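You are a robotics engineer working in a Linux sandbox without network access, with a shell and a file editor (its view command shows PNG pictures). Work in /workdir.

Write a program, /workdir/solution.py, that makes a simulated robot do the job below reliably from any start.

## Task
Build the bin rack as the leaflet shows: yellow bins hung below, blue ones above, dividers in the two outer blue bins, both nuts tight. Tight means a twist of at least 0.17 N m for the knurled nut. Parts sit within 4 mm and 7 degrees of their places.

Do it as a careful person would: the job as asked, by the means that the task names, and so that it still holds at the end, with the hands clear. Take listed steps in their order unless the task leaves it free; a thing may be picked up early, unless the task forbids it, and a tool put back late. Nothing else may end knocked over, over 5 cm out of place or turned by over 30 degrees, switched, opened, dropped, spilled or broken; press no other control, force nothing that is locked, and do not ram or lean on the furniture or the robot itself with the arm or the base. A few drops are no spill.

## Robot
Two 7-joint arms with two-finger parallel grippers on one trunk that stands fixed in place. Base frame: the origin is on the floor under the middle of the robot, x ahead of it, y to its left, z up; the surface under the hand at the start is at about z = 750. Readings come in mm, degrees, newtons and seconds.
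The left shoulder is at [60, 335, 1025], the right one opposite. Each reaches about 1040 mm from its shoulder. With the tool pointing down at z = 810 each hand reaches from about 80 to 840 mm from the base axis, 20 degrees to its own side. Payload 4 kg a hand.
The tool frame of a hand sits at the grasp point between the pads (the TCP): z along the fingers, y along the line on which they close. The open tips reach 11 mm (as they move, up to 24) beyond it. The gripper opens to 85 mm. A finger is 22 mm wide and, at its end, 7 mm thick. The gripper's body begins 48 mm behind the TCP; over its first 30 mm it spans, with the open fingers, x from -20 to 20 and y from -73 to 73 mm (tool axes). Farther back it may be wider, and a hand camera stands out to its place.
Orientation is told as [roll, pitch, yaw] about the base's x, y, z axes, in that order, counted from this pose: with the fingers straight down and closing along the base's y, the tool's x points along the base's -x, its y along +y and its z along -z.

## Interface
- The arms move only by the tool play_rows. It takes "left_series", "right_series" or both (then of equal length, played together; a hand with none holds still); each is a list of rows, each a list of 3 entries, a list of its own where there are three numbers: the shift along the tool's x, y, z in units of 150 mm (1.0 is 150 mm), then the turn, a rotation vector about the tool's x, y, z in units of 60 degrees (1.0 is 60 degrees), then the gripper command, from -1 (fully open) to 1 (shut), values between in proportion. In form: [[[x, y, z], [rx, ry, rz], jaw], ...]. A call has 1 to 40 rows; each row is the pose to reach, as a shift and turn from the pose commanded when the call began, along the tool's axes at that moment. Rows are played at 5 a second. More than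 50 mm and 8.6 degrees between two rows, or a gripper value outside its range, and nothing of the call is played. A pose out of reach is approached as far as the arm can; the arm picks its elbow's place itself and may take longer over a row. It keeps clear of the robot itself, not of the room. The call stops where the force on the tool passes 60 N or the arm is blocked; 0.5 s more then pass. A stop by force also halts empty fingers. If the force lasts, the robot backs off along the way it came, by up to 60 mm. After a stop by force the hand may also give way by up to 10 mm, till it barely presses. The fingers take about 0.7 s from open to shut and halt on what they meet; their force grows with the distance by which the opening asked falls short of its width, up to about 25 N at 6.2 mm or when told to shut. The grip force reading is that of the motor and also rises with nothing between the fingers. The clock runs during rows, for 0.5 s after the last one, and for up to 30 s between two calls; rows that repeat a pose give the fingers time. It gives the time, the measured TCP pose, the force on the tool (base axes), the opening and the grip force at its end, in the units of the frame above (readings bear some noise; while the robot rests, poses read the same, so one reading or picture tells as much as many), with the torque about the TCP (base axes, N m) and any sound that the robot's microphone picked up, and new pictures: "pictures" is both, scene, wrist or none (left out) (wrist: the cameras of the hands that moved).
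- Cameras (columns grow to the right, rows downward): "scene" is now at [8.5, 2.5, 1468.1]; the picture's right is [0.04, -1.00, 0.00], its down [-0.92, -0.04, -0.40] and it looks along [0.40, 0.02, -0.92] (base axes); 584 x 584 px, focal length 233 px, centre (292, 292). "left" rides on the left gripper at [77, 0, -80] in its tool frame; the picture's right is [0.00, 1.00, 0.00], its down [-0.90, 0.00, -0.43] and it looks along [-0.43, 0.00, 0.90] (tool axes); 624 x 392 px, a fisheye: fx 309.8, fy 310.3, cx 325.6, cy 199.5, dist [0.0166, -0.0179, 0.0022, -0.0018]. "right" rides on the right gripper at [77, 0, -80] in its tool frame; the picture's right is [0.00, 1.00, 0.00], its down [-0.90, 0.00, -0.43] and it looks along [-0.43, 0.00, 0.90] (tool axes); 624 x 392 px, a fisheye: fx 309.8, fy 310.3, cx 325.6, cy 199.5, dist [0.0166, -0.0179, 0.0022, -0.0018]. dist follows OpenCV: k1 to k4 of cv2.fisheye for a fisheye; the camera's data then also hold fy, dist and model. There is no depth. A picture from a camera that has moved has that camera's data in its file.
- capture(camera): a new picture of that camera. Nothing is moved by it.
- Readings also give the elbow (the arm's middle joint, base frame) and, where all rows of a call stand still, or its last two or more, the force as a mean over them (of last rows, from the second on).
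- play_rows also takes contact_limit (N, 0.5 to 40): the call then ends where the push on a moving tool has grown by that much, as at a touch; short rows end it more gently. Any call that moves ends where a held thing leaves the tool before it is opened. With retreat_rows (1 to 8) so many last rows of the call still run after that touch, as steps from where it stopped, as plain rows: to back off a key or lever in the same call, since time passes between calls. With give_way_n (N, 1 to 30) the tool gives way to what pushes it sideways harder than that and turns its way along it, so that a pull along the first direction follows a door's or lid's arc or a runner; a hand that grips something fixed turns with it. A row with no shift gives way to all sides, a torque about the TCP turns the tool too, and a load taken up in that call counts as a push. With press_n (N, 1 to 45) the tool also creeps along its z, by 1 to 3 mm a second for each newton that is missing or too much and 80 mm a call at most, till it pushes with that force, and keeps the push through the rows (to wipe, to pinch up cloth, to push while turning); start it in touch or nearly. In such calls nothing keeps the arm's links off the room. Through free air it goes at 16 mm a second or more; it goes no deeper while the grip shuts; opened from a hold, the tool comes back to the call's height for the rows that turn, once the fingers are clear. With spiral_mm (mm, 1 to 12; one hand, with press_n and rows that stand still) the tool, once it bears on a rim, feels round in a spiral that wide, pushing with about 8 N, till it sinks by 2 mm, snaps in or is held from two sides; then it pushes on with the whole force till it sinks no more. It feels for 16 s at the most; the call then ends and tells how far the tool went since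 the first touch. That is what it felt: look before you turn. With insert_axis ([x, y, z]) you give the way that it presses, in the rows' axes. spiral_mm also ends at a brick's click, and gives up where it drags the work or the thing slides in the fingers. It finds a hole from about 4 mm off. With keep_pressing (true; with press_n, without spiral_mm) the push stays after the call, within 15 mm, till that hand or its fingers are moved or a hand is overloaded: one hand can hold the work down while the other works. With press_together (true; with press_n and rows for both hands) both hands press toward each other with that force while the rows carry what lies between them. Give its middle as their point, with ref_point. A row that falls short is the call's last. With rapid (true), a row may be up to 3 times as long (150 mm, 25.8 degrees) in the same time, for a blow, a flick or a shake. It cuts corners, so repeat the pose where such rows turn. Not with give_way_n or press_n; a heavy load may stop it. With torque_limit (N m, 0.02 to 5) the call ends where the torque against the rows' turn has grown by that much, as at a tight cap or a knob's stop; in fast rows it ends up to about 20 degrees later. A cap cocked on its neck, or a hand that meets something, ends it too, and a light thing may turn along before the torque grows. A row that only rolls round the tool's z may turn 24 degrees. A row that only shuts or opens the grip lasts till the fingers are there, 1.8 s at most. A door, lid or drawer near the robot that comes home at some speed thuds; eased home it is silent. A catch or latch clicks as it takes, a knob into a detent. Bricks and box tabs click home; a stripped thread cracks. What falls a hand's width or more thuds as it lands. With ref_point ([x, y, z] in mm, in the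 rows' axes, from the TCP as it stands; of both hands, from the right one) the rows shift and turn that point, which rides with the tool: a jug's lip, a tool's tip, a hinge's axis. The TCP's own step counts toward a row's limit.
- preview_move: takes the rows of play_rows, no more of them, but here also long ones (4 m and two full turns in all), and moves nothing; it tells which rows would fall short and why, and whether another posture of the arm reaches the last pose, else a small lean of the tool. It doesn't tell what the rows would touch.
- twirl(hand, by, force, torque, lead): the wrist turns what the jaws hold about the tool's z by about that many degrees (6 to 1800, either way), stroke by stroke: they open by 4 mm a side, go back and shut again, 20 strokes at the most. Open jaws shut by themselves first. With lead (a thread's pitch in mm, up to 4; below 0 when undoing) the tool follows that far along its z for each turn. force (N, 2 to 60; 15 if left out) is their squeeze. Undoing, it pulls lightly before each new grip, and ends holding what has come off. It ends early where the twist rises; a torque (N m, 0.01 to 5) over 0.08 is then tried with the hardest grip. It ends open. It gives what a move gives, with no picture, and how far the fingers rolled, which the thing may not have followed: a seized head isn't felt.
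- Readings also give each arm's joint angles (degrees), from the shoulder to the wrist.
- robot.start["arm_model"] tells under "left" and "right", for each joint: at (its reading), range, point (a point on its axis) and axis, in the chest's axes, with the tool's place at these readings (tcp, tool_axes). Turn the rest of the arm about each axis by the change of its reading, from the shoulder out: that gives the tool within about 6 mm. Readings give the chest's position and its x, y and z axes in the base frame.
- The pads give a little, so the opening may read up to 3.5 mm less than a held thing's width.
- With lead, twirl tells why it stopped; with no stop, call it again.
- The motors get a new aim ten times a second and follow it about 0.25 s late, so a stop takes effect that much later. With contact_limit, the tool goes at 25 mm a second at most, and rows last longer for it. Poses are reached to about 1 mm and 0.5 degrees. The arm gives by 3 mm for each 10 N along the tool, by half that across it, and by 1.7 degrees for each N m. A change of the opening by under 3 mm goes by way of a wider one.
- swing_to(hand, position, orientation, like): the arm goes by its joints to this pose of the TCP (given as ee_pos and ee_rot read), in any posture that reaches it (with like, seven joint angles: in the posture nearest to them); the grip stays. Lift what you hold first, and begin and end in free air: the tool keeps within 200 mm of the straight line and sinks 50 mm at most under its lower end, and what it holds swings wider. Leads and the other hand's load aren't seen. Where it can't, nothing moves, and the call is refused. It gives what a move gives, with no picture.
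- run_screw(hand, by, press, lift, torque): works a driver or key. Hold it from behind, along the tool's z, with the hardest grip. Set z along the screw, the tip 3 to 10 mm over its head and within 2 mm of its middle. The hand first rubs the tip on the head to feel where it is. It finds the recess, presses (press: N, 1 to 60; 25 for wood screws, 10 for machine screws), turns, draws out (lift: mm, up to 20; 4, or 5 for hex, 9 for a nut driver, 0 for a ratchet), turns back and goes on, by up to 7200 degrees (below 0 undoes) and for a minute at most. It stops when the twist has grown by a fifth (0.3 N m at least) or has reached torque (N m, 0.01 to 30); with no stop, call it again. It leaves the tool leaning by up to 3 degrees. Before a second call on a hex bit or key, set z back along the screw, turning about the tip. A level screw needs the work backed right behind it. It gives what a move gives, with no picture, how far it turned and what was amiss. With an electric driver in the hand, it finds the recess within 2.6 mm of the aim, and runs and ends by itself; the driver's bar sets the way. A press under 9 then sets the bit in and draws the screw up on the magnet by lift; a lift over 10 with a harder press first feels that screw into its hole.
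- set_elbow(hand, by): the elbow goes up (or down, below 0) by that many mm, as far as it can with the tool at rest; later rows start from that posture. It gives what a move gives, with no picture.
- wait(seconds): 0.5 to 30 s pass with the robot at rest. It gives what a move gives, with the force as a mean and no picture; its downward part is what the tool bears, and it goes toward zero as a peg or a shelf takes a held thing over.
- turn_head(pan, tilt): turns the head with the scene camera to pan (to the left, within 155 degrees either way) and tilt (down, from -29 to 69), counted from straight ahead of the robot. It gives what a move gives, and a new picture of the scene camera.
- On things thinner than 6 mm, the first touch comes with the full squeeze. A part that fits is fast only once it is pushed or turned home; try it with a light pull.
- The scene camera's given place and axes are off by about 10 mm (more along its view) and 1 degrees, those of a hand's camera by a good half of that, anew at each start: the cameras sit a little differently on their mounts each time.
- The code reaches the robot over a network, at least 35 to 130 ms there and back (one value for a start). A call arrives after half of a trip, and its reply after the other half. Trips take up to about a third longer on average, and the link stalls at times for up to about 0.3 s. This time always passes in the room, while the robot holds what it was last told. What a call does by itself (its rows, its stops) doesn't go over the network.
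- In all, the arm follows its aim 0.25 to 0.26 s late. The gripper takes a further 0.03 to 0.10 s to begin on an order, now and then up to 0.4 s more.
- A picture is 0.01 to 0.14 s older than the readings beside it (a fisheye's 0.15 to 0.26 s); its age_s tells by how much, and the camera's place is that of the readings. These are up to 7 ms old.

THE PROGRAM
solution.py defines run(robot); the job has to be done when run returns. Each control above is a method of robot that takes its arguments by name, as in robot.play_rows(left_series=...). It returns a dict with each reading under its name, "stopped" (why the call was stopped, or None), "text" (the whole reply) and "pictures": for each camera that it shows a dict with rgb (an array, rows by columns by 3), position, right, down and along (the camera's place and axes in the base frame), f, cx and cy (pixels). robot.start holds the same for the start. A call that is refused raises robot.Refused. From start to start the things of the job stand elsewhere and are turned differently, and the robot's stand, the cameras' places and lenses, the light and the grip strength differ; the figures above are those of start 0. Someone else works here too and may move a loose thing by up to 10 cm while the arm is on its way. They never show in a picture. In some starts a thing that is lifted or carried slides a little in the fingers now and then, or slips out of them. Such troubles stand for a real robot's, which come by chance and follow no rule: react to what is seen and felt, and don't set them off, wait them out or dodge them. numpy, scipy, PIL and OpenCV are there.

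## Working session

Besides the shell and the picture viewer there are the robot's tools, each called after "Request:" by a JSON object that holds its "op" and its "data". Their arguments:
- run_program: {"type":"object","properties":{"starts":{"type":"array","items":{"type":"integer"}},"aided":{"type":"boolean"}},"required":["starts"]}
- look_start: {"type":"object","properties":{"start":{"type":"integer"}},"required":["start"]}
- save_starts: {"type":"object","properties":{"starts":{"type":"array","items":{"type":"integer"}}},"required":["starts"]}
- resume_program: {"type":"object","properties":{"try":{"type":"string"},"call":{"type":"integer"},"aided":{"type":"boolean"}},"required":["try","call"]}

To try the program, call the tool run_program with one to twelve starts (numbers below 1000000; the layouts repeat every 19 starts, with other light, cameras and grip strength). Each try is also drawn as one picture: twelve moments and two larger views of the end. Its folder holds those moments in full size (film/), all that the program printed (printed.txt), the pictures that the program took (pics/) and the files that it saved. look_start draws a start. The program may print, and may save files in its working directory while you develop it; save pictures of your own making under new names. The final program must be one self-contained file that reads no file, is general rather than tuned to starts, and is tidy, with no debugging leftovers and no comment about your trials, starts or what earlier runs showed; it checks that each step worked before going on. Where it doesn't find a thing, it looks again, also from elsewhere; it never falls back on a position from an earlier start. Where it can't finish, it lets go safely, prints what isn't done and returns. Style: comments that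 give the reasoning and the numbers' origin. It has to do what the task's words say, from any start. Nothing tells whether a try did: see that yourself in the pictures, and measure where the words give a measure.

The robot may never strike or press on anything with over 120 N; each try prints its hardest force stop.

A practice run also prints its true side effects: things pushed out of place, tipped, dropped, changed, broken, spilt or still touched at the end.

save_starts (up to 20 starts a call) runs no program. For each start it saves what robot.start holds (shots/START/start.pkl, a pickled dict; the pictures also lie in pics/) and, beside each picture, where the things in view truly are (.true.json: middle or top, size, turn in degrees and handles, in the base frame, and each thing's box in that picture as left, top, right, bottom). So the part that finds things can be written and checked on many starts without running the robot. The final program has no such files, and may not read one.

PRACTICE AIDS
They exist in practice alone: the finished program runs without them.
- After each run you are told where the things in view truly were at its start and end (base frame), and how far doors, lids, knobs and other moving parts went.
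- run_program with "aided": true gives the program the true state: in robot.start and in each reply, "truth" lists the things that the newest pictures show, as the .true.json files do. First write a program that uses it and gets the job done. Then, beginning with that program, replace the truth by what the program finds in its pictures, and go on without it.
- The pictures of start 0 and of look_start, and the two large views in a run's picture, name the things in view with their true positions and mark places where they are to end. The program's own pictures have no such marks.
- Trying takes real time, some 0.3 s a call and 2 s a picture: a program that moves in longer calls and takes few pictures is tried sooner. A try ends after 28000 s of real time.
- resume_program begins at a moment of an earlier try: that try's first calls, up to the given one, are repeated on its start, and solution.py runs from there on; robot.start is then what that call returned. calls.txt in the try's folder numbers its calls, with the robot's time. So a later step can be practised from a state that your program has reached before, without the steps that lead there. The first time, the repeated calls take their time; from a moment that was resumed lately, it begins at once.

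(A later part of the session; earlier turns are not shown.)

View /workdir/tmp/a.png

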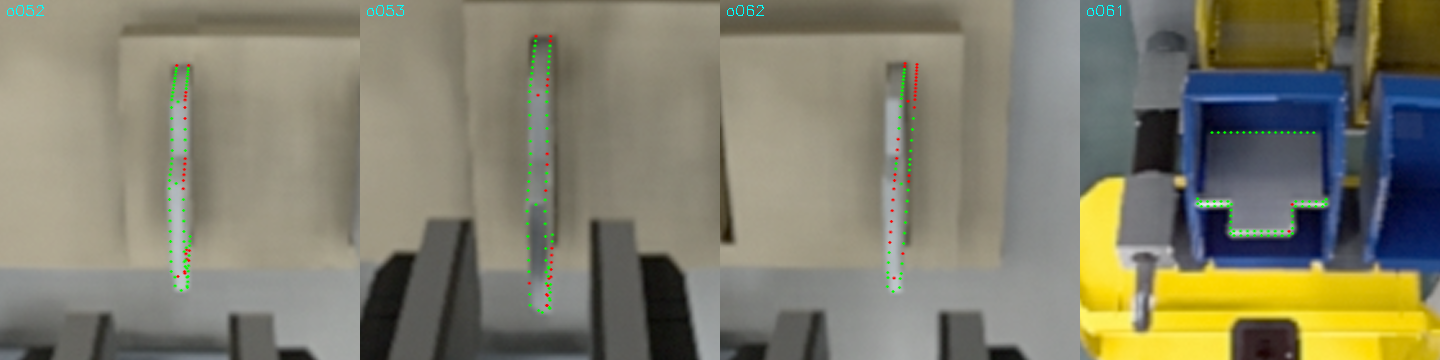

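```bash
cd /workdir && wc -l src/*.py dev/*.py dev/*.sh && cat dev/mk.sh && cat src/p1_geom.py src/p2_cam.py
```

```text
    68 src/p1_geom.py
    89 src/p2_cam.py
   109 src/p3a_shape.py
   117 src/p3b_parts.py
    96 src/p4_arm.py
   205 src/p5_hand.py
   239 src/p6_fit.py
   225 src/p7_find.py
   127 src/p85_seat.py
   232 src/p8_plan.py
   106 src/p90_job.py
   206 src/p92_look.py
   139 src/p94_work.py
    28 dev/base0.py
    50 dev/base1.py
    33 dev/base2.py
    52 dev/cal0.py
    32 dev/cal1.py
    14 dev/cal2.py
    10 dev/crop.py
    77 dev/d_base.py
    89 dev/fitgeo.py
    72 dev/geo.py
    61 dev/lib.py
    28 dev/lib0.py
    15 dev/m1.py
    13 dev/m2.py
    33 dev/m3.py
    14 dev/m4.py
    16 dev/m_q.py
    23 dev/m_survey.py
    32 dev/m_survey2.py
   106 dev/old_shape.py
    11 dev/show.py
    11 dev/t_cal.py
    19 dev/t_find.py
    11 dev/t_foot.py
    18 dev/t_foot2.py
    24 dev/t_foot3.py
    26 dev/t_plan.py
     3 dev/brief.sh
     2 dev/log.sh
     5 dev/mk.sh
  2886 total
#!/bin/bash
# usage: mk.sh main.py [state.bin] -> src/p*.py + dev base + main (+ embedded state) into solution.py
cd /workdir; cat $(LC_ALL=C ls src/p[0-9]*.py) dev/d_base.py $1 > solution.py
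if [ -n "$2" ]; then echo "STATE = '$(base64 -w0 $2)'" >> solution.py; else echo "STATE = None" >> solution.py; fi
python -m py_compile solution.py && wc -l solution.py
import collections
import functools
import itertools

import cv2
import numpy as np
from scipy import ndimage
from scipy.optimize import least_squares, linear_sum_assignment
from scipy.spatial.transform import Rotation

# ----------------------------------------------------------------------------
# Poses: 4 x 4 matrices in the base frame, mm and degrees
# ----------------------------------------------------------------------------
TABLE_Z = 750.0
UP = np.array([0.0, 0.0, 1.0])


def pose(position=(0, 0, 0), rotation=None):
    T = np.eye(4)
    T[:3, 3] = position
    if rotation is not None:
        T[:3, :3] = rotation
    return T


def turn(x=0.0, y=0.0, z=0.0):
    """The rotation matrix of a rotation vector in degrees."""
    return cv2.Rodrigues(np.radians(np.array([x, y, z], float)))[0]


def turn_vector(R):
    return Rotation.from_matrix(R[:3, :3]).as_rotvec(degrees=True)


def inverse(T):
    return pose(-T[:3, :3].T @ T[:3, 3], T[:3, :3].T)


def apply(T, points):
    return np.asarray(points, float) @ T[:3, :3].T + T[:3, 3]


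def shifted(T, shift):
    return pose(T[:3, 3] + shift, T[:3, :3])


def nudged(T, step, centre):
    """T shifted by step[:3] and turned by step[3:] about a centre, all in base axes."""
    R = turn(*step[3:])
    return pose(centre + step[:3] + R @ (T[:3, 3] - centre), R @ T[:3, :3])


def unit(v):
    return v / np.maximum(np.linalg.norm(v, axis=-1, keepdims=True), 1e-9)


def heading(T):
    return np.degrees(np.arctan2(T[1, 0], T[0, 0]))


def lean(T):
    return np.degrees(np.arccos(np.clip(T[2, 2], -1, 1)))


def gap(A, B):
    """How far two poses are apart: (mm, degrees)."""
    return (np.linalg.norm(A[:3, 3] - B[:3, 3]),
            np.linalg.norm(turn_vector(A[:3, :3].T @ B[:3, :3])))


# ----------------------------------------------------------------------------
# Hand cameras
# ----------------------------------------------------------------------------
# The camera's nominal place on the tool, from the robot's description.
MOUNT = pose([76.9, 0.0, -79.9],
             np.array([[0.0, -0.9026, -0.4305], [1.0, 0.0, 0.0], [0.0, -0.4305, 0.9026]]))


class View:
    """A fisheye picture with the pose of the tool that carried the camera."""

    def __init__(self, picture, opening, mount=MOUNT):
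        axes = np.array([picture["right"], picture["down"], picture["along"]], float).T
        told = pose(picture["position"], Rotation.from_matrix(axes).as_matrix())
        self.tool = told @ inverse(MOUNT)
        self.rgb = np.ascontiguousarray(picture["rgb"][..., :3])
        self.focal = np.array([picture["f"], picture["fy"]], float)
        self.centre = np.array([picture["cx"], picture["cy"]], float)
        self.dist = np.array(picture["dist"], float)
        self.opening = opening
        self.image = cv2.GaussianBlur(self.rgb.astype(np.float32), (0, 0), 0.6)
        self.clear, self.colours = None, {}
        self.hand, self.bodies = None, []  # whose camera it is, and the other hand as it stood
        self.set_mount(mount)

    def set_mount(self, mount):
        self.camera = self.tool @ mount
        self.eye = self.camera[:3, 3]

    def _bend(self, angle):
        a2 = angle * angle
        k = self.dist
        return angle * (1 + a2 * (k[0] + a2 * (k[1] + a2 * (k[2] + a2 * k[3]))))

    def project(self, points):
        c = (points - self.eye) @ self.camera[:3, :3]
        radius = np.maximum(np.hypot(c[..., 0], c[..., 1]), 1e-9)
        angle = np.arctan2(radius, c[..., 2])
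        # The lens formula folds back beyond the picture's rim; keep such points outside.
        bent = np.where(angle < 1.25, self._bend(angle), 9.0)
        return c[..., :2] * (bent / radius)[..., None] * self.focal + self.centre

    def camera_rays(self, pixels):
        d = (np.asarray(pixels, float) - self.centre) / self.focal
        bent = np.maximum(np.linalg.norm(d, axis=-1), 1e-9)
        angle = bent.copy()
        for _ in range(6):
            angle += bent - self._bend(angle)
        return np.concatenate([d * (np.sin(angle) / bent)[..., None], np.cos(angle)[..., None]], -1)

    def rays(self, pixels):
        return self.camera_rays(pixels) @ self.camera[:3, :3].T

    def on_plane(self, pixels, z):
        d = self.rays(pixels)
        return self.eye + d * ((z - self.eye[2]) / np.minimum(d[..., 2], -1e-3))[..., None]

    def shows(self, pixels):
        """Which pixels lie well inside both the picture and the lens's image circle."""
        height, width = self.rgb.shape[:2]
        x, y = pixels[..., 0], pixels[..., 1]
        return ((x > 5) & (x < width - 6) & (y > 5) & (y < height - 6)
                & (np.hypot(x - self.centre[0], y - self.centre[1]) < 312))

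    def sample(self, pixels, image=None):
        return cv2.remap(self.image if image is None else image, pixels.astype(np.float32), None, cv2.INTER_LINEAR)

    def edges_near(self, points, tangents, reach):
        """The three strongest picture edges within reach pixels of each model point.

        Gives the points' pixels, the normals there, and the edges' offsets and contrasts.
        """
        pixels = self.project(points)
        along = unit(self.project(points + 0.5 * tangents) - pixels)
        across = np.c_[-along[:, 1], along[:, 0]]
        offsets = np.arange(-reach - 1, reach + 1.01, 0.5)
        line = pixels[:, None] + offsets[None, :, None] * across[:, None]
        profile = sum(cv2.remap(self.image, (line + a * along[:, None]).astype(np.float32), None, cv2.INTER_CUBIC)
                      for a in (-1.2, 0, 1.2)) / 3
        # Contrast counts relative to the brightness there, so that shade and exposure matter little.
        step = np.linalg.norm(profile[:, 2:] - profile[:, :-2], axis=2)
        step /= 0.5 * np.linalg.norm(profile, axis=2).mean(1, keepdims=True) + 40
        peaks = np.where((step[:, 1:-1] > step[:, 2:]) & (step[:, 1:-1] >= step[:, :-2]), step[:, 1:-1], 0)
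        best = np.argsort(-peaks, axis=1)[:, :3]
        a, b, c = (np.take_along_axis(step, best + k, 1) for k in (0, 1, 2))
        fine = np.clip(0.25 * (a - c) / np.minimum(a - 2 * b + c, -1e-6), -0.5, 0.5)
        return pixels, across, offsets[best + 2] + fine, np.take_along_axis(peaks, best, 1)
```

```bash
cd /workdir && cat src/p3a_shape.py src/p3b_parts.py
```

```text
# ----------------------------------------------------------------------------
# Shapes: unions of convex prisms
# ----------------------------------------------------------------------------
class Prism:
    """A convex outline drawn out from lo to hi along one axis (0, 1, 2 = x, y, z).

    The outline lies in the other two axes, taken in their order.  The side
    edges of a round prism show only where they form its outline.
    """

    def __init__(self, outline, lo, hi, axis=2, round_=False):
        outline = np.array(outline, float)
        lo, hi = min(lo, hi), max(lo, hi)
        low, high = (np.insert(outline, axis, level, axis=1) for level in (lo, hi))
        self.corners = np.vstack([low, high])
        along = np.eye(3)[axis]
        sides = unit(np.cross(np.roll(low, -1, 0) - low, along))
        sides *= np.sign(((low - low.mean(0)) * sides).sum(1))[:, None]
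        self.planes = np.vstack([np.c_[sides, -(sides * low).sum(1)],
                                 np.r_[-along, lo], np.r_[along, -hi]])
        self.edges = []  # (start, end, normals of the two faces, smooth)
        for i, normal in enumerate(sides):
            j = (i + 1) % len(sides)
            self.edges += [(low[i], low[j], (normal, -along), False),
                           (high[i], high[j], (normal, along), False),
                           (low[j], high[j], (normal, sides[j]), round_)]


def box(x, y, z):
    return Prism([(x[0], y[0]), (x[1], y[0]), (x[1], y[1]), (x[0], y[1])], *z)


def oval(x, y, rx, ry, count=24):
    a = np.arange(count) * 2 * np.pi / count
    grow = 2 / (1 + np.cos(np.pi / count))  # the polygon straddles the true curve
    return np.c_[x + grow * rx * np.cos(a), y + grow * ry * np.sin(a)]


def cylinder(x, y, radius, z, count=24):
    return Prism(oval(x, y, radius, radius, count), *z, round_=True)


def rim(outline, z, facing):
    """The edges round the mouth of a hole in a level face."""
    points = np.c_[outline, np.full(len(outline), z)]
    normal = UP * facing
    return [(p, q, (normal, normal), False) for p, q in zip(points, np.roll(points, -1, 0))]


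class Shape:
    """Solids with sample points along the edges that their union really has."""

    def __init__(self, solids, rims=(), spacing=2.5):
        self.solids = solids
        self.planes = np.vstack([s.planes for s in solids])
        self.starts = np.cumsum([0] + [len(s.planes) for s in solids[:-1]])
        self.corners = np.vstack([s.corners for s in solids])
        self.low, self.high = self.corners.min(0), self.corners.max(0)
        self.middle = (self.low + self.high) / 2
        self.radius = np.linalg.norm(self.corners - self.middle, axis=1).max()
        # Points spread through the body, where its colour shows from any side.
        self.core = np.vstack([c.mean(0) + share * (c[::max(1, len(c) // 12)] - c.mean(0))
                               for c in (s.corners for s in solids) for share in (0.3, 0.7)])
        rows = []
        for p, q, normals, smooth in [e for s in solids for e in s.edges] + list(rims):
            length = np.linalg.norm(q - p)
            count = max(1, round(length / spacing))
            rows += [(p + (q - p) * (i + 0.5) / count, unit(q - p), normals, smooth, length / count)
                     for i in range(count)]
        points, tangents, normals, smooth, lengths = (np.array(c) for c in zip(*rows))
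        # An edge of one solid is no edge of the union where another solid carries on
        # one of its faces or covers it.
        a, b = normals[:, 0], normals[:, 1]
        is_rim = (a * b).sum(1) > 0.999
        on_a, on_b = np.cross(tangents, a), np.cross(tangents, b)
        on_a *= np.sign((on_a * b).sum(1))[:, None]
        on_b *= np.sign((on_b * a).sum(1))[:, None]
        buried = ((self.distance(points + 0.6 * on_a - 0.02 * a) < 0)
                  | (self.distance(points + 0.6 * on_b - 0.02 * b) < 0)
                  | (self.distance(points + 0.1 * (a + b)) < 0))
        self.keep = is_rim | ~buried
        self.points, self.tangents, self.normals, self.smooth, self.lengths = (
            c[self.keep] for c in (points, tangents, normals, smooth, lengths))

    def distance(self, points):
        """Signed distance to the nearest solid; beyond a corner it errs on the short side."""
        heights = points @ self.planes[:, :3].T + self.planes[:, 3]
        return np.maximum.reduceat(heights, self.starts, axis=1).min(1)

    def crosses(self, starts, ends, grow=0.0):
        """Which of the straight paths pass through the shape, grown by so many mm."""
        height = starts @ self.planes[:, :3].T + self.planes[:, 3] - grow
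        rate = (ends - starts) @ self.planes[:, :3].T
        t = -height / np.where(np.abs(rate) < 1e-9, 1e-9, rate)
        enter = np.maximum.reduceat(np.where(rate <= -1e-9, t, 0.0), self.starts, axis=1)
        leave = np.minimum.reduceat(np.where(rate > -1e-9, t, 1.0), self.starts, axis=1)
        return (np.maximum(enter, 0) < np.minimum(leave, 1)).any(1)

    def visible(self, eye):
        """Indices of the edge samples seen from eye, and which of them form the outline."""
        facing = np.einsum("nij,nj->ni", self.normals, eye - self.points) > 0
        contour = facing[:, 0] != facing[:, 1]
        index = np.flatnonzero(contour | (facing.all(1) & ~self.smooth))
        points = self.points[index]
        index = index[~self.crosses(points, eye + 0 * points, -0.1)]
        points = self.points[index] + 0.3 * unit(self.normals[index].sum(1))
        return index, contour[index] & ~self.crosses(points, 2 * points - eye, -0.1)


# ----------------------------------------------------------------------------
# The kit's parts and the gripper, as measured in hand-camera pictures (mm)
# ----------------------------------------------------------------------------
POST_X, POST_TOP, COLLAR_TOP = 150.0, 160.0, 20.0
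BLOCK_HEIGHT, SLEEVE_HEIGHT, SIGN_BLOCK_HEIGHT, NUT_HEIGHT = 36.0, 36.0, 17.5, 20.0
NOTCHES = (-102.0, -34.0, 34.0, 102.0)
BIN_WALL, HOOK_Y, HOOK_Z, SLOT_Y = 2.6, 36.1, 37.4, -1.8  # the middle and ceiling of the hook's gap


def make_bin():
    """Origin under its middle, +y toward the hook."""
    side = [(-32, 0), (33.7, 0), (33.7, 39.4), (-20.6, 39.4), (-40.7, 21), (-40.7, 10.3)]
    inner = (BIN_WALL - 26.9, 26.9 - BIN_WALL)
    solids = [Prism(side, s * 26.9, s * inner[1], 0) for s in (-1, 1)]
    solids += [box(inner, (31.1, 33.7), (0, 39.4)), box(inner, (-32, 31.1), (0, BIN_WALL)),
               box(inner, (-40.7, -38.1), (10.3, 21)),
               Prism([(-32, 0), (-32, BIN_WALL), (-38.1, 10.3), (-40.7, 10.3)], *inner, 0),
               box((-20, 20), (33.7, 40.7), (37, 39.4)), box((-20, 20), (38.3, 40.7), (26.4, 37))]
    solids += [box((s * inner[1], s * 21.3), (SLOT_Y + 2 * t, SLOT_Y + 5.6 * t), (BIN_WALL, 35.2))
               for s in (-1, 1) for t in (-1, 1)]  # the ribs that form the divider's slots
    return Shape(solids)


def make_crosspiece(height, between):
    """Two end blocks with holes for the posts, and what joins them; x runs along it."""
    blocks = [box((s * 139.1, s * 160.9), (-8.9, 8.9), (0, height)) for s in (-1, 1)]
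    rims = [edge for s in (-1, 1) for z, facing in ((height, 1), (0, -1))
            for edge in rim(oval(s * POST_X, 0, 5.4, 4.5, 12), z, facing)]
    return Shape(blocks + between, rims)


def make_rail():
    teeth = [Prism([(x - 12.8, 35.6), (x + 12.8, 35.6), (x + 10, 41.6), (x - 10, 41.6)], -1.6, 1.6, 1)
             for x in (-68, 0, 68)]
    teeth += [Prism([(s * 123.2, 35.6), (s * 138.7, 35.6), (s * 136, 41.6), (s * 126, 41.6)], -1.6, 1.6, 1)
              for s in (-1, 1)]
    return make_crosspiece(35.6, teeth + [box((-139.1, 139.1), (-1.6, 1.6), (0, 35.6))])


def make_turned(steps, bore):
    """A round part from (radius, bottom, top) steps, with a hole through it."""
    hole = oval(0, 0, bore, bore, 12)
    return Shape([cylinder(0, 0, radius, z) for radius, *z in steps],
                 rim(hole, steps[-1][2], 1) + rim(hole, 0, -1))


def divider_solids(y):
    return [box((-23.2, 23.2), (y - 1.4, y + 1.4), (0, 34)), box((-10.9, 10.9), (y - 1.4, y + 1.4), (34, 47.3))]


HOLDER_SLOTS = (-22.5, 22.5)
HOLDER_BLOCK = box((-31, 31), (-36.5, 36.5), (0, 9.5))
SHAPES = {
    # The foot's origin lies between the posts; the bins hang over its plate, on the -y side.
    "foot": Shape([box((-165, 165), (-105, 25), (0, 6))]
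                  + [cylinder(s * POST_X, 0, radius, z, 16) for s in (-1, 1)
                     for radius, z in ((8.6, (6, COLLAR_TOP)), (3.9, (COLLAR_TOP, POST_TOP - 2)))]),
    "bin": make_bin(),
    "rail": make_rail(),
    "sign": make_crosspiece(17.2, [box((-139.1, 139.1), (-4.8, 4.8), (9.3, 17.2)),
                                   box((-99.7, 99.7), (-1.7, 1.7), (17.2, 51.3))]),
    "sleeve": make_turned([(9.8, 0, 35.7)], 4.9),
    "nut": make_turned([(7.9, 0, 9.7), (12, 9.7, NUT_HEIGHT)], 4.0),
    "divider": Shape(divider_solids(0)),
    "holder": Shape([HOLDER_BLOCK]),
    # Alone, a white divider hardly shows from afar; the pair in its wooden holder does.
    "full holder": Shape([solid for y in HOLDER_SLOTS for solid in divider_solids(y)] + [HOLDER_BLOCK]),
}
COLOURS = {"foot": "grey", "rail": "grey", "sign": "dark", "sleeve": "black", "nut": "red",
           "divider": "grey", "holder": "pale", "full holder": "pale"}


def tip_depth(opening):
    """How far the fingertips reach beyond the TCP: they swing on links 57.15 mm long."""
    return 11 + np.sqrt(57.15 ** 2 - (opening / 2 - 5.5) ** 2) - np.sqrt(57.15 ** 2 - 37.05 ** 2)


@functools.lru_cache(None)
def pad_shape(opening):
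    """The finger ends as the camera sees them; their near edge is bevelled."""
    y, tip = opening / 2, tip_depth(opening) + 0.3
    return Shape([box((-10.8, 10.0), (s * y, s * (y + 7)), (tip - 37.5, tip)) for s in (-1, 1)], spacing=1.5)


@functools.lru_cache(None)
def gripper_shape(opening, with_camera=True, filled=False):
    """The hand at an opening in whole mm, a little larger than it is; filled, nothing may pass between its fingers."""
    y, tip = opening / 2, tip_depth(opening)
    solids = [box((-20, 20), (-38, 38), (-100, -48))]
    for s in (-1, 1):
        solids += [box((-11, 11), (s * y, s * (y + 7)), (tip - 38, tip)),
                   Prism([(s * (y + 7), tip - 5), (s * (y + 11), tip - 7), (s * (y + 14), tip - 20),
                          (s * (y + 14), tip - 44), (s * (y + 7), tip - 44)], -9, 9, 0),
                   Prism([(s * y, tip - 39), (s * (y + 33), tip - 42), (s * max(y + 33, 60), -100), (s * 5, -100)],
                         -19, 19, 0)]
    if filled:
        solids.append(box((-11, 11), (-y - 7, y + 7), (-48, tip_depth(0))))
    if with_camera:
        solids += [cylinder(0, 0, 45, (-310, -100), 8), box((-55, -20), (-16, 16), (-122, -82)),
                   box((64, 99), (-14, 14), (-118, -80)), box((20, 72), (-47, 47), (-168, -112))]
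    return Shape(solids, spacing=6)


class Part:
    def __init__(self, kind, T, colour=None, shape=None):
        self.kind, self.pose, self.colour = kind, T, colour or COLOURS.get(kind)
        self.shape = shape or SHAPES[kind]
        self.placed = False

    @property
    def middle(self):
        return apply(self.pose, self.shape.middle)

    def __str__(self):
        return f"{self.colour} bin" if self.kind == "bin" else self.kind
```

```bash
cd /workdir && cat src/p4_arm.py src/p5_hand.py
```

```text
# ----------------------------------------------------------------------------
# Arms: a model of their reach
# ----------------------------------------------------------------------------
# Lengths between the joints that robot.start["arm_model"] lists.
UPPER_ARM, FOREARM, WRIST_TO_TCP = 420.8, 314.4, 309.5
SIDE = {"left": 1.0, "right": -1.0}
DOWN = np.diag([-1.0, 1.0, -1.0])  # the tool's axes at roll, pitch, yaw = 0


def tool_axes(yaw, pitch=0.0, roll=0.0):
    return turn(z=yaw) @ turn(y=pitch) @ turn(x=roll) @ DOWN


def arm_points(hand, tools, swivel=10.0):
    """Shoulder, elbow and wrist for a stack of tool poses, the elbow raised and swung out by swivel."""
    side = SIDE[hand]
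    shoulder, wrist = np.array([60.0, side * 335.0, 1025.0]), tools[:, :3, 3] - WRIST_TO_TCP * tools[:, :3, 2]
    length = np.linalg.norm(wrist - shoulder, axis=1, keepdims=True)
    ahead = (wrist - shoulder) / length
    above = unit(UP - ahead * ahead[:, 2:])
    out = np.cos(np.radians(swivel)) * above + side * np.sin(np.radians(swivel)) * np.cross(above, ahead)
    cosine = np.clip((UPPER_ARM ** 2 + length ** 2 - FOREARM ** 2) / (2 * UPPER_ARM * length), -1, 1 - 1e-9)
    return shoulder, shoulder + UPPER_ARM * (ahead * cosine + out * np.sqrt(1 - cosine ** 2)), wrist


def arms_apart(hand, tools, other, other_tool, other_elbow=None):
    """For each pose, how near the middle lines of the two arms come, from the elbows to the grippers."""
    def spine(name, poses, known_elbow=None):
        _, elbow, wrist = arm_points(name, poses)
        elbow = elbow if known_elbow is None else known_elbow[None]
        s = np.linspace(0, 1, 7)[None, :, None]
        flange = poses[:, :3, 3] - 100 * poses[:, :3, 2]
        return np.concatenate([a[:, None] + s * (b - a)[:, None] for a, b in ((elbow, wrist), (wrist, flange))], 1)

    apart = spine(hand, tools)[:, :, None] - spine(other, other_tool[None], other_elbow)[0]
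    return np.linalg.norm(apart, axis=3).min((1, 2))


def joint_angles(hand, tools):
    """Joint angles for a stack of tool poses, and how many mm of stretch the arm has left."""
    def about(axis, angles):
        return Rotation.from_euler(axis, angles[:, None]).as_matrix()

    side = SIDE[hand]
    shoulder, elbow, wrist = arm_points(hand, tools)
    upper = (elbow - shoulder) / UPPER_ARM
    q1, q2 = np.arctan2(upper[:, 1], upper[:, 0]), np.arccos(np.clip(upper[:, 2], -1, 1))
    R = about("z", q1) @ about("y", q2)
    fore = np.einsum("nji,nj->ni", R, unit(wrist - elbow))
    q3, q4 = np.arctan2(fore[:, 1], fore[:, 0]), np.arccos(np.clip(fore[:, 2], -1, 1))
    W = (R @ about("z", q3) @ about("y", q4)).transpose(0, 2, 1) @ tools[:, :3, :3]
    q5, q6 = np.arctan2(W[:, 1, 2], W[:, 0, 2]), np.arccos(np.clip(W[:, 2, 2], -1, 1))
    q7 = np.arctan2(-W[:, 2, 1], W[:, 2, 0])
    angles = np.degrees(np.stack([-side * q1, q2, side * q3, q4, side * q5, q6, side * q7], 1))
    return angles, UPPER_ARM + FOREARM - np.linalg.norm(wrist - shoulder, axis=1)


def reach_margin(hand, tools):
    """Degrees that the tightest joint has to spare at each pose (ranges from arm_model).

    The wrist is kept bent and off its side, since rows cannot follow through its singular pose.
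    """
    q, stretch = joint_angles(hand, tools)
    return np.min([np.minimum(q[:, 3] - 2, 2.0 * stretch), 145 - q[:, 3], 126 - q[:, 1],
                   150 - np.abs(q[:, 4]), q[:, 5] - 8, 117 - q[:, 5], 175 - np.abs(q[:, 6])], axis=0)


def blend(A, B, shares, long_way=False):
    """Poses between A and B: the tool's axis swings the short way and it rolls either way."""
    def split(R):
        axis = np.cross(-UP, R[:, 2])
        swing = unit(axis) * np.arctan2(np.linalg.norm(axis), -R[2, 2])
        rest = cv2.Rodrigues(-swing)[0] @ R @ DOWN
        return swing, np.arctan2(rest[1, 0], rest[0, 0])

    (swing_a, roll_a), (swing_b, roll_b) = split(A[:3, :3]), split(B[:3, :3])
    roll = (roll_b - roll_a + np.pi) % (2 * np.pi) - np.pi
    if long_way:
        roll -= np.copysign(2 * np.pi, roll)
    s = np.asarray(shares, float)[:, None]
    poses = np.tile(np.eye(4), (len(s), 1, 1))
    poses[:, :3, :3] = (Rotation.from_rotvec(swing_a + s * (swing_b - swing_a))
                        * Rotation.from_rotvec((roll_a + s * roll) * UP)).as_matrix() @ DOWN
    poses[:, :3, 3] = A[:3, 3] + s * (B[:3, 3] - A[:3, 3])
    return poses


def sweep(hand, A, B, count=24):
    """Poses from A to B, rolling the way on which the last joint does not pass its stop."""
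    shares = np.linspace(0, 1, count + 1)
    poses = blend(A, B, shares)
    if np.abs(np.diff(joint_angles(hand, poses)[0][:, 6])).max() > 180:
        poses = blend(A, B, shares, long_way=True)
    return poses


# ----------------------------------------------------------------------------
# Hands: playing rows and taking pictures
# ----------------------------------------------------------------------------
# The arm lands on steps of 1 mm and 0.5 degrees; this is the variance of such rounding.
ROUNDING = np.diag([1.0] * 3 + [0.25] * 3) / 12


class Setback(Exception):
    """A step did not go as planned; the job looks again and tries anew."""

    def __init__(self, reason, part=None):
        super().__init__(reason)
        self.part = part  # the part whose place is no longer known


def eased(count):
    """Shares of a way, for count rows that set off and arrive gently (top speed 1.5 times the mean)."""
    s = np.arange(1, count + 1) / count
    return s * s * (3 - 2 * s)


def line(start, goal, step):
    """Evenly spaced poses up to goal, at most step mm and step / 2 degrees apart."""
    distance, angle = gap(start, goal)
    count = int(np.ceil(max(distance, 2 * angle, 1e-3) / step))
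    return blend(start, goal, np.arange(1, count + 1) / count)


class Hand:
    def __init__(self, rig, name):
        self.rig, self.name = rig, name
        self.mount = MOUNT
        self.offsets = []  # between the tool as the pictures tell it and as the readings do
        self.order = self.opening  # the opening last asked for
        self.load = self.grip = self.grasp = None  # the part held, its pose in the tool's frame, and how
        self.lose_aim()

    def read(self, key):
        return np.array(self.rig.reading[f"{self.name}_{key}"], float)

    @property
    def opening(self):
        return float(self.read("gripper_width"))

    @property
    def wrench(self):
        """Force and torque on the tool; the force as a mean, where the last call ended at rest."""
        mean = f"{self.name}_mean force" in self.rig.reading
        return np.r_[self.read("mean force" if mean else "force"), self.read("moment")]

    def told_pose(self):
        roll, pitch, yaw = self.read("ee_rot")
        return pose(self.read("ee_pos"), tool_axes(yaw, pitch, roll))

    @property
    def tool(self):
        """The tool's pose, in the same frame as everything that its camera measures."""
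        told, offset = self.told_pose(), np.mean(self.offsets[-20:] or [np.zeros(6)], axis=0)
        return pose(told[:3, 3] + offset[:3], turn(*offset[3:]) @ told[:3, :3])

    @property
    def body(self):
        return Part("hand", self.tool, shape=gripper_shape(round(max(self.opening, self.order))))

    def apart(self, tools, other_tool=None):
        """How near this arm comes to the other one at each pose."""
        other = self.rig.other(self)
        other_tool = other.tool if other_tool is None else other_tool
        return arms_apart(self.name, tools, other.name, other_tool, other.read("elbow"))

    @property
    def astray(self):
        """The robot picks the elbow's place; over many rows it wanders, even across the shoulder's top."""
        angles, elbow = self.read("joint angles"), arm_points(self.name, self.tool[None])[1][0]
        return min(angles[1], angles[5]) < 0 or np.linalg.norm(self.read("elbow") - elbow) > 130

    def raise_elbow(self):
        low = arm_points(self.name, self.tool[None])[1][0, 2] - self.read("elbow")[2]
        if low > 20:
            self.rig.call("set_elbow", hand=self.name, by=float(low))

    def can_follow(self, path):
        """The robot's own word on whether the arm gets through these poses."""
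        chosen = np.array(path)[np.linspace(0, len(path) - 1, min(len(path), 40)).round().astype(int)]
        reply = self.rig.call("preview_move", **{f"{self.name}_series": self.rows(chosen)})
        return f"{self.name} hand would fall short" not in reply

    def view(self):
        """The picture that came with the last reading."""
        view = View(self.rig.reading["pictures"][self.name], self.opening, self.mount)
        view.hand, view.bodies = self, [self.rig.other(self).body]
        told = self.told_pose()
        self.offsets.append(np.r_[view.tool[:3, 3] - told[:3, 3], turn_vector(view.tool[:3, :3] @ told[:3, :3].T)])
        return view

    # Rows count from the commanded pose, which no reading gives.  So it is carried along
    # as the aim, with its covariance, and each reading in free air corrects it a little.
    def lose_aim(self):
        self.aim, self.doubt = self.tool, 12 * ROUNDING

    def follow(self, path, touched):
        """Moves the aim to the path's end, or after a touch to where on it the tool stands."""
        aim, unsure = path[-1], np.zeros(6)
        if touched:
            legs = zip([self.aim, *path], path)
            places = [(T, b[:3, 3] - a[:3, 3]) for a, b in legs for T in blend(a, b, np.linspace(0, 1, 9))]
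            tool = self.tool
            aim, step = min(places, key=lambda place: np.hypot(*gap(place[0], tool)))
            unsure[:3] = 2 * unit(step)
        lever = np.eye(6)
        lever[:3, 3:] = np.radians(np.cross(np.eye(3), aim[:3, 3] - self.aim[:3, 3])).T
        self.aim, self.doubt = aim, lever @ self.doubt @ lever.T + 0.1 * ROUNDING + np.outer(unsure, unsure)
        if np.linalg.norm(self.read("force")) < 2.5 and np.linalg.norm(self.read("moment")) < 0.15:
            tool = self.tool
            miss = np.r_[tool[:3, 3] - aim[:3, 3], turn_vector(tool[:3, :3] @ aim[:3, :3].T)]
            if np.abs(miss).max() > 4:
                self.lose_aim()
                return
            gain = self.doubt @ np.linalg.inv(self.doubt + 1.5 * ROUNDING)
            self.aim, self.doubt = nudged(aim, gain @ miss, aim[:3, 3]), self.doubt - gain @ self.doubt

    def rows(self, poses):
        jaw, rows, last = float(np.clip(1 - self.order / 42.5, -1, 1)), [], np.zeros(3)
        for step in inverse(self.aim) @ poses:
            short = turn_vector(step)  # beyond half a turn, the vector has to go on growing
            last = min(short, short - 360 * unit(short), key=lambda vector: np.linalg.norm(vector - last))
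            rows.append([(step[:3, 3] / 150).tolist(), (last / 60).tolist(), jaw])
        return rows

    def way(self, start, goal, speed=40.0):
        """Row poses from start to goal, at most speed mm and speed / 5 degrees apart."""
        coarse = sweep(self.name, start, goal)
        distance, angle = np.sum([gap(a, b) for a, b in zip(coarse, coarse[1:])], axis=0)
        long_way = gap(coarse[12], blend(start, goal, [0.5])[0])[1] > 1
        count = int(np.ceil(1.5 * max(distance, 5 * angle, 1e-3) / speed))
        return blend(start, goal, eased(count), long_way)

    def play(self, path, **options):
        return self.rig.play({self: path}, **options)

    def set_opening(self, opening, **options):
        self.order = opening
        return self.play([self.aim], **options)

    @property
    def holds(self):
        """The pads give, so a held part reads up to 3.5 mm thin; empty fingers shut to nothing."""
        return self.opening > max(self.grasp.width - 5, 1.2)

    def look(self):
        """A new picture; two rows of rest, since a picture is a quarter second older than its pose."""
        self.play([self.aim], rest=1, picture=True)
        return self.view()


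class Rig:
    """The robot with its newest reading."""

    def __init__(self, robot):
        self.robot, self.reading = robot, robot.start
        self.left, self.right = Hand(self, "left"), Hand(self, "right")
        self.hands = (self.left, self.right)

    def other(self, hand):
        return self.left if hand is self.right else self.right

    def call(self, control, **arguments):
        try:
            reply = getattr(self.robot, control)(**arguments)
        except self.robot.Refused as refusal:
            raise Setback(f"{control} was refused: {refusal}") from None
        if "time_s" in reply:
            self.reading = {key: value for key, value in self.reading.items() if "mean" not in key} | dict(reply)
        return reply

    def play(self, paths, rest=0, picture=False, **options):
        """Leads each hand through its poses; gives the reason if a call ended early."""
        count = max(len(path) for path in paths.values()) + rest
        paths = {hand: np.array(path)[np.minimum(np.arange(count), len(path) - 1)] for hand, path in paths.items()}
        done, stop = 0, None
        while done < count and not stop:
            # A call takes 40 rows, and a rotation vector is unambiguous below half a turn.
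            end = min(done + 40, count)
            for hand, path in paths.items():
                end = min([end] + [i for i in range(done + 1, end) if gap(hand.aim, path[i])[1] > 165])
            series = {f"{hand.name}_series": hand.rows(path[done:end]) for hand, path in paths.items()}
            if picture and end == count:
                options["pictures"] = "wrist"
            reply = self.call("play_rows", **series, **options)
            stop = reply["stopped"] or ("out of reach" if "out of reach" in reply["text"] else None)
            touched = bool(stop) and "as was asked" in reply["text"]
            for hand, path in paths.items():
                if (stop and not touched) or "press_n" in options or "give_way_n" in options:
                    hand.lose_aim()
                else:
                    hand.follow(path[done:end], touched)
                if hand.load:
                    hand.load.pose = hand.tool @ hand.grip
                    if "left the tool" in (stop or "") or not hand.holds:
                        part, hand.load = hand.load, None
                        raise Setback(f"the {part} slipped out of the fingers", part)
            done = end
        return stop
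```

```bash
cd /workdir && cat src/p6_fit.py
```

```text
# ----------------------------------------------------------------------------
# Fitting models to the edges in pictures
# ----------------------------------------------------------------------------
FULL_CONTRAST = 0.15  # an edge this strong counts fully


class Grid:
    """A level patch of the room as a picture: columns along x, rows along y."""

    def __init__(self, centre, half_size, pitch):
        self.pitch = pitch
        self.origin = np.asarray(centre, float) - half_size
        self.size = tuple(8 * int(np.ceil(2 * half / pitch / 8)) for half in half_size)

    def place(self, column, row):
        return self.origin + self.pitch * np.array([column, row], float)

    def points(self, z, every=1):
        x, y = (self.pitch * (np.arange(0, n, every) + (every - 1) / 2) + o for n, o in zip(self.size, self.origin))
        return np.stack(np.broadcast_arrays(x[None], y[:, None], float(z)), -1)

    def pixels(self, view, z):
        """Where the patch, at height z, lies in a view, and where the view shows it."""
        pixels = cv2.resize(view.project(self.points(z, 4)).astype(np.float32), self.size)
        return pixels, view.sample(pixels, clear_pixels(view)) > 0.99


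def clear_pixels(view):
    """The part of a picture that shows the room rather than the fingers or the lens's rim."""
    if view.clear is None:
        height, width = view.rgb.shape[:2]
        view.clear = view.shows(np.dstack(np.meshgrid(np.arange(width), np.arange(height)))).astype(np.float32)
        for solid in gripper_shape(round(view.opening), False).solids:
            corners = solid.corners.copy()
            corners[:, 2] = np.maximum(corners[:, 2], -62)  # farther back they are out of the picture
            outline = cv2.convexHull(view.project(apply(view.tool, corners)).astype(np.int32))
            cv2.fillConvexPoly(view.clear, outline, 0)
            cv2.polylines(view.clear, [outline], True, 0, 9)
    return view.clear


def in_sight(view, points, blockers):
    """Which points the view shows, past the fingers and the other parts."""
    seen = view.shows(view.project(points))
    fingers = gripper_shape(round(view.opening), False)
    for shape, T, grow in [(fingers, view.tool, 0.8)] + [(p.shape, p.pose, 0.3) for p in blockers + view.bodies]:
        if not seen.any():
            break
        back = inverse(T)
        starts, eye = apply(back, points[seen]), apply(back, view.eye)
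        way = eye - starts
        share = np.clip(((shape.middle - starts) * way).sum(1) / (way * way).sum(1), 0, 1)
        near = np.linalg.norm(starts + share[:, None] * way - shape.middle, axis=1) < shape.radius + 1
        if near.any():
            starts = starts[near] + 1.5 * unit(way[near])
            seen[np.flatnonzero(seen)[near]] = ~shape.crosses(starts, eye + 0 * starts, grow)
    return seen


class Sight:
    """The edge samples of one shape that one view shows, and how well the picture bears them out."""

    def __init__(self, view, shape, index, outline):
        self.view = view
        self.points, self.tangents = shape.points[index], shape.tangents[index]
        # Inner edges are often faint or doubled, so the outline counts more.
        self.weights = np.where(outline, 1.0, 0.4) * np.minimum(1, shape.lengths[index] / 2.5)

    @classmethod
    def of_part(cls, view, part, blockers):
        index, outline = part.shape.visible(apply(inverse(part.pose), view.eye))
        seen = in_sight(view, apply(part.pose, part.shape.points[index]), [b for b in blockers if b is not part])
        return cls(view, part.shape, index[seen], outline[seen])

    @classmethod
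    def of_pads(cls, view):
        """The ends of the finger pads, where they stand out against the room."""
        pads = pad_shape(round(view.opening, 1))
        index, outline = pads.visible(apply(inverse(view.tool), view.eye))
        points = pads.points[index]
        free = (outline & (points[:, 2] > tip_depth(view.opening) - 24)
                & (np.abs(points[:, 1]) < view.opening / 2 + 6))
        return cls(view, pads, index[free], outline[free])

    def equations(self, T, blur):
        """Points, their pull (pixels per mm of shift), the misfits and their weights.

        blur, in pixels, is how far off an edge may be and still be taken for the model's.
        """
        view, points = self.view, apply(T, self.points)
        pixels, across, offsets, contrast = view.edges_near(points, self.tangents @ T[:3, :3].T,
                                                            np.ceil(max(3, 2.2 * blur)))
        belief = np.minimum(contrast / FULL_CONTRAST, 1) * np.exp(-offsets ** 2 / (2 * blur ** 2))
        total = belief.sum(1)
        self.support = belief.max(1)
        pull = np.stack([((view.project(points + 0.01 * e) - pixels) * across).sum(1) / 0.01 for e in np.eye(3)], 1)
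        return points, pull, (belief * offsets).sum(1) / (total + 1e-9), self.weights * total / (total + 0.1)


def twist_columns(points, pull, centre):
    return np.c_[pull, np.radians(np.cross(points - centre, pull))]


def fit(part, views, blockers, spread, blurs=(3, 2, 1.4, 1, 0.7, 0.7), frame=None, riders=()):
    """Moves the part onto the edges in the views and gives the share of its edges that they bear out.

    spread: how far its pose may be off (mm and degrees), along and about the axes of frame,
    or else the base's axes through its middle.  The riders move with it and their edges count too.
    """
    frame = pose(part.middle) if frame is None else frame
    group = {member: member.pose for member in (part, *riders)}
    basis = np.kron(np.eye(2), frame[:3, :3]) * np.asarray(spread, float)
    moved, sights, part.seen = np.zeros(6), [], 0.0
    for step, blur in enumerate(blurs):
        if step % 3 == 0:
            sights = [(member, Sight.of_part(view, member, blockers)) for member in group for view in views]
            sights = [(member, sight) for member, sight in sights if len(sight.points) > 4]
            if not sights:
                return 0.0
        H, g = np.zeros((6, 6)), np.zeros(6)
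        for member, sight in sights:
            points, pull, misfit, weight = sight.equations(member.pose, blur)
            J = twist_columns(points, pull, frame[:3, 3] + basis[:3] @ moved) @ basis
            H += J.T @ (J * weight[:, None])
            g += J.T @ (weight * misfit)
        # Neighbouring samples share their errors, hence a noise of 1.5 pixels; the soft
        # matching holds a step back, hence the 1.3.
        moved += 1.3 * np.linalg.solve(H / 1.5 ** 2 + np.eye(6), g / 1.5 ** 2 - moved)
        for member, first in group.items():
            member.pose = nudged(first, basis @ moved, frame[:3, 3])
    part.seen = sum(sight.weights.sum() for _, sight in sights)
    return sum(sight.weights @ sight.support for _, sight in sights) / part.seen


def find_mount(views):
    """A first guess of the camera's place on the tool, from where the pads show."""
    sights = [Sight.of_pads(view) for view in views]
    best = np.zeros(3)
    for pitch, count in ((2.0, 7), (0.7, 3)):  # the camera may be some 12 mm off its given place
        shifts = best + pitch * np.array(list(itertools.product(range(-count, count + 1), repeat=3)))
        score = 0
        for sight in sights:
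            view = sight.view
            light = np.log(cv2.GaussianBlur(view.image.mean(2), (0, 0), 1.3 * pitch) + 15)
            slope = np.dstack([cv2.Sobel(light, -1, 1, 0), cv2.Sobel(light, -1, 0, 1)]) * pitch
            points = apply(view.tool, sight.points[::2])
            along = unit(view.project(points + sight.tangents[::2] @ view.tool[:3, :3].T) - view.project(points))
            found = view.sample(view.project(points - (shifts @ view.tool[:3, :3].T)[:, None]), slope)
            score = score + np.minimum(np.abs(found[..., 0] * along[:, 1] - found[..., 1] * along[:, 0]), 2).mean(1)
        best = shifts[np.argmax(score)]
    return shifted(MOUNT, best)


def matched_rays(views):
    """Pairs of rays, in camera axes, to the same spots in two views: (view, view, rays, rays)."""
    sift, found = cv2.SIFT_create(1500, contrastThreshold=0.02), []
    for view in views:
        # Laid flat on the table, a spot looks much the same from anywhere.
        grid = Grid(view.on_plane([view.centre[0], 130.0], TABLE_Z)[:2], (420, 420), 1.3)
        pixels, valid = grid.pixels(view, TABLE_Z + 25)
        grey = view.sample(pixels).mean(2)
        grey = np.clip(128 * (grey / max(np.median(grey[valid]), 1)) ** 0.7, 0, 255).astype(np.uint8)
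        spots, codes = sift.detectAndCompute(grey, cv2.erode(valid.astype(np.uint8), np.ones((9, 9))))
        if len(spots) > 10:
            spots = view.sample(np.array([[s.pt for s in spots]]), pixels)[0]
            found.append((view, view.camera_rays(spots), codes))
    pairs = []
    for (a, rays_a, codes_a), (b, rays_b, codes_b) in itertools.combinations(found, 2):
        good = [(m.queryIdx, m.trainIdx) for m, n in cv2.BFMatcher().knnMatch(codes_a, codes_b, 2)
                if m.distance < 0.75 * n.distance]
        if good and np.linalg.norm(a.eye - b.eye) > 60:
            i, j = np.array(good).T
            pairs.append((a, b, rays_a[i], rays_b[j]))
    return pairs


def crossings(pairs):
    """Where the matched rays pass each other, how far apart, and the sine of their angle."""
    columns = []
    for a, b, rays_a, rays_b in pairs:
        u, v, base = rays_a @ a.camera[:3, :3].T, rays_b @ b.camera[:3, :3].T, b.eye - a.eye
        normal = np.cross(u, v)
        sine = np.maximum(np.linalg.norm(normal, axis=1), 1e-3)
        depth = (np.cross(base, v) * normal).sum(1) / sine ** 2
        columns.append((a.eye + u * depth[:, None], normal @ base / sine, sine))
    return (np.concatenate(c) for c in zip(*columns))


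def level_mount(mount, views, pairs):
    """Turns the camera about the pads, which it already sees aright, till matched rays meet."""
    def turned(angles):
        trial = nudged(mount, np.r_[0, 0, 0, angles], np.array([0.0, 0.0, 15.0]))
        for view in views:
            view.set_mount(trial)
        return trial

    turned(np.zeros(3))
    points, apart, sine = crossings(pairs)
    likely = (np.abs(apart) < 15) & (sine > 0.15) & (np.abs(points[:, 2] - TABLE_Z - 100) < 130)

    def misfit(angles):
        turned(angles)
        return np.r_[list(crossings(pairs))[1][likely], angles]

    return turned(least_squares(misfit, np.zeros(3), loss="cauchy", f_scale=1.5, diff_step=1e-3).x)


def calibrate(mount, views, parts, blurs=(3, 2.5, 2, 1.5, 1.2, 1, 0.8, 0.7, 0.7)):
    """The camera's pose on the tool at which the pads and the parts agree best in all views."""
    size = 6 + 6 * len(parts)
    # A step's cost: the mount and the parts may move, but by a few mm and degrees at a time.
    damping = np.diag(np.tile([0.3, 0.3, 0.3, 1.0, 1.0, 1.0], len(parts) + 1))
    for step, blur in enumerate(blurs):
        for view in views:
            view.set_mount(mount)
        if step % 3 == 0:
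            sights = [(None, Sight.of_pads(view)) for view in views]
            sights += [(i, Sight.of_part(view, part, parts)) for view in views for i, part in enumerate(parts)
                       if np.linalg.norm(part.middle - view.eye) < 480]
        H, g = damping.copy(), np.zeros(size)
        for i, sight in sights:
            if len(sight.points) < 5:
                continue
            view = sight.view
            points, pull, misfit, weight = sight.equations(view.tool if i is None else parts[i].pose, blur)
            J, columns = -twist_columns(points, pull, view.eye) @ np.kron(np.eye(2), view.camera[:3, :3]), np.arange(6)
            if i is not None:
                J, columns = np.c_[J, twist_columns(points, pull, parts[i].middle)], np.r_[0:6, 6 * i + 6:6 * i + 12]
            H[np.ix_(columns, columns)] += J.T @ (J * weight[:, None])
            g[columns] += J.T @ (weight * misfit)
        steps = 1.3 * np.linalg.solve(H, g).reshape(-1, 6)
        mount = mount @ pose(steps[0, :3], turn(*steps[0, 3:]))
        for part, change in zip(parts, steps[1:]):
            part.pose = nudged(part.pose, change, part.middle)
    for view in views:
        view.set_mount(mount)
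    return mount
```

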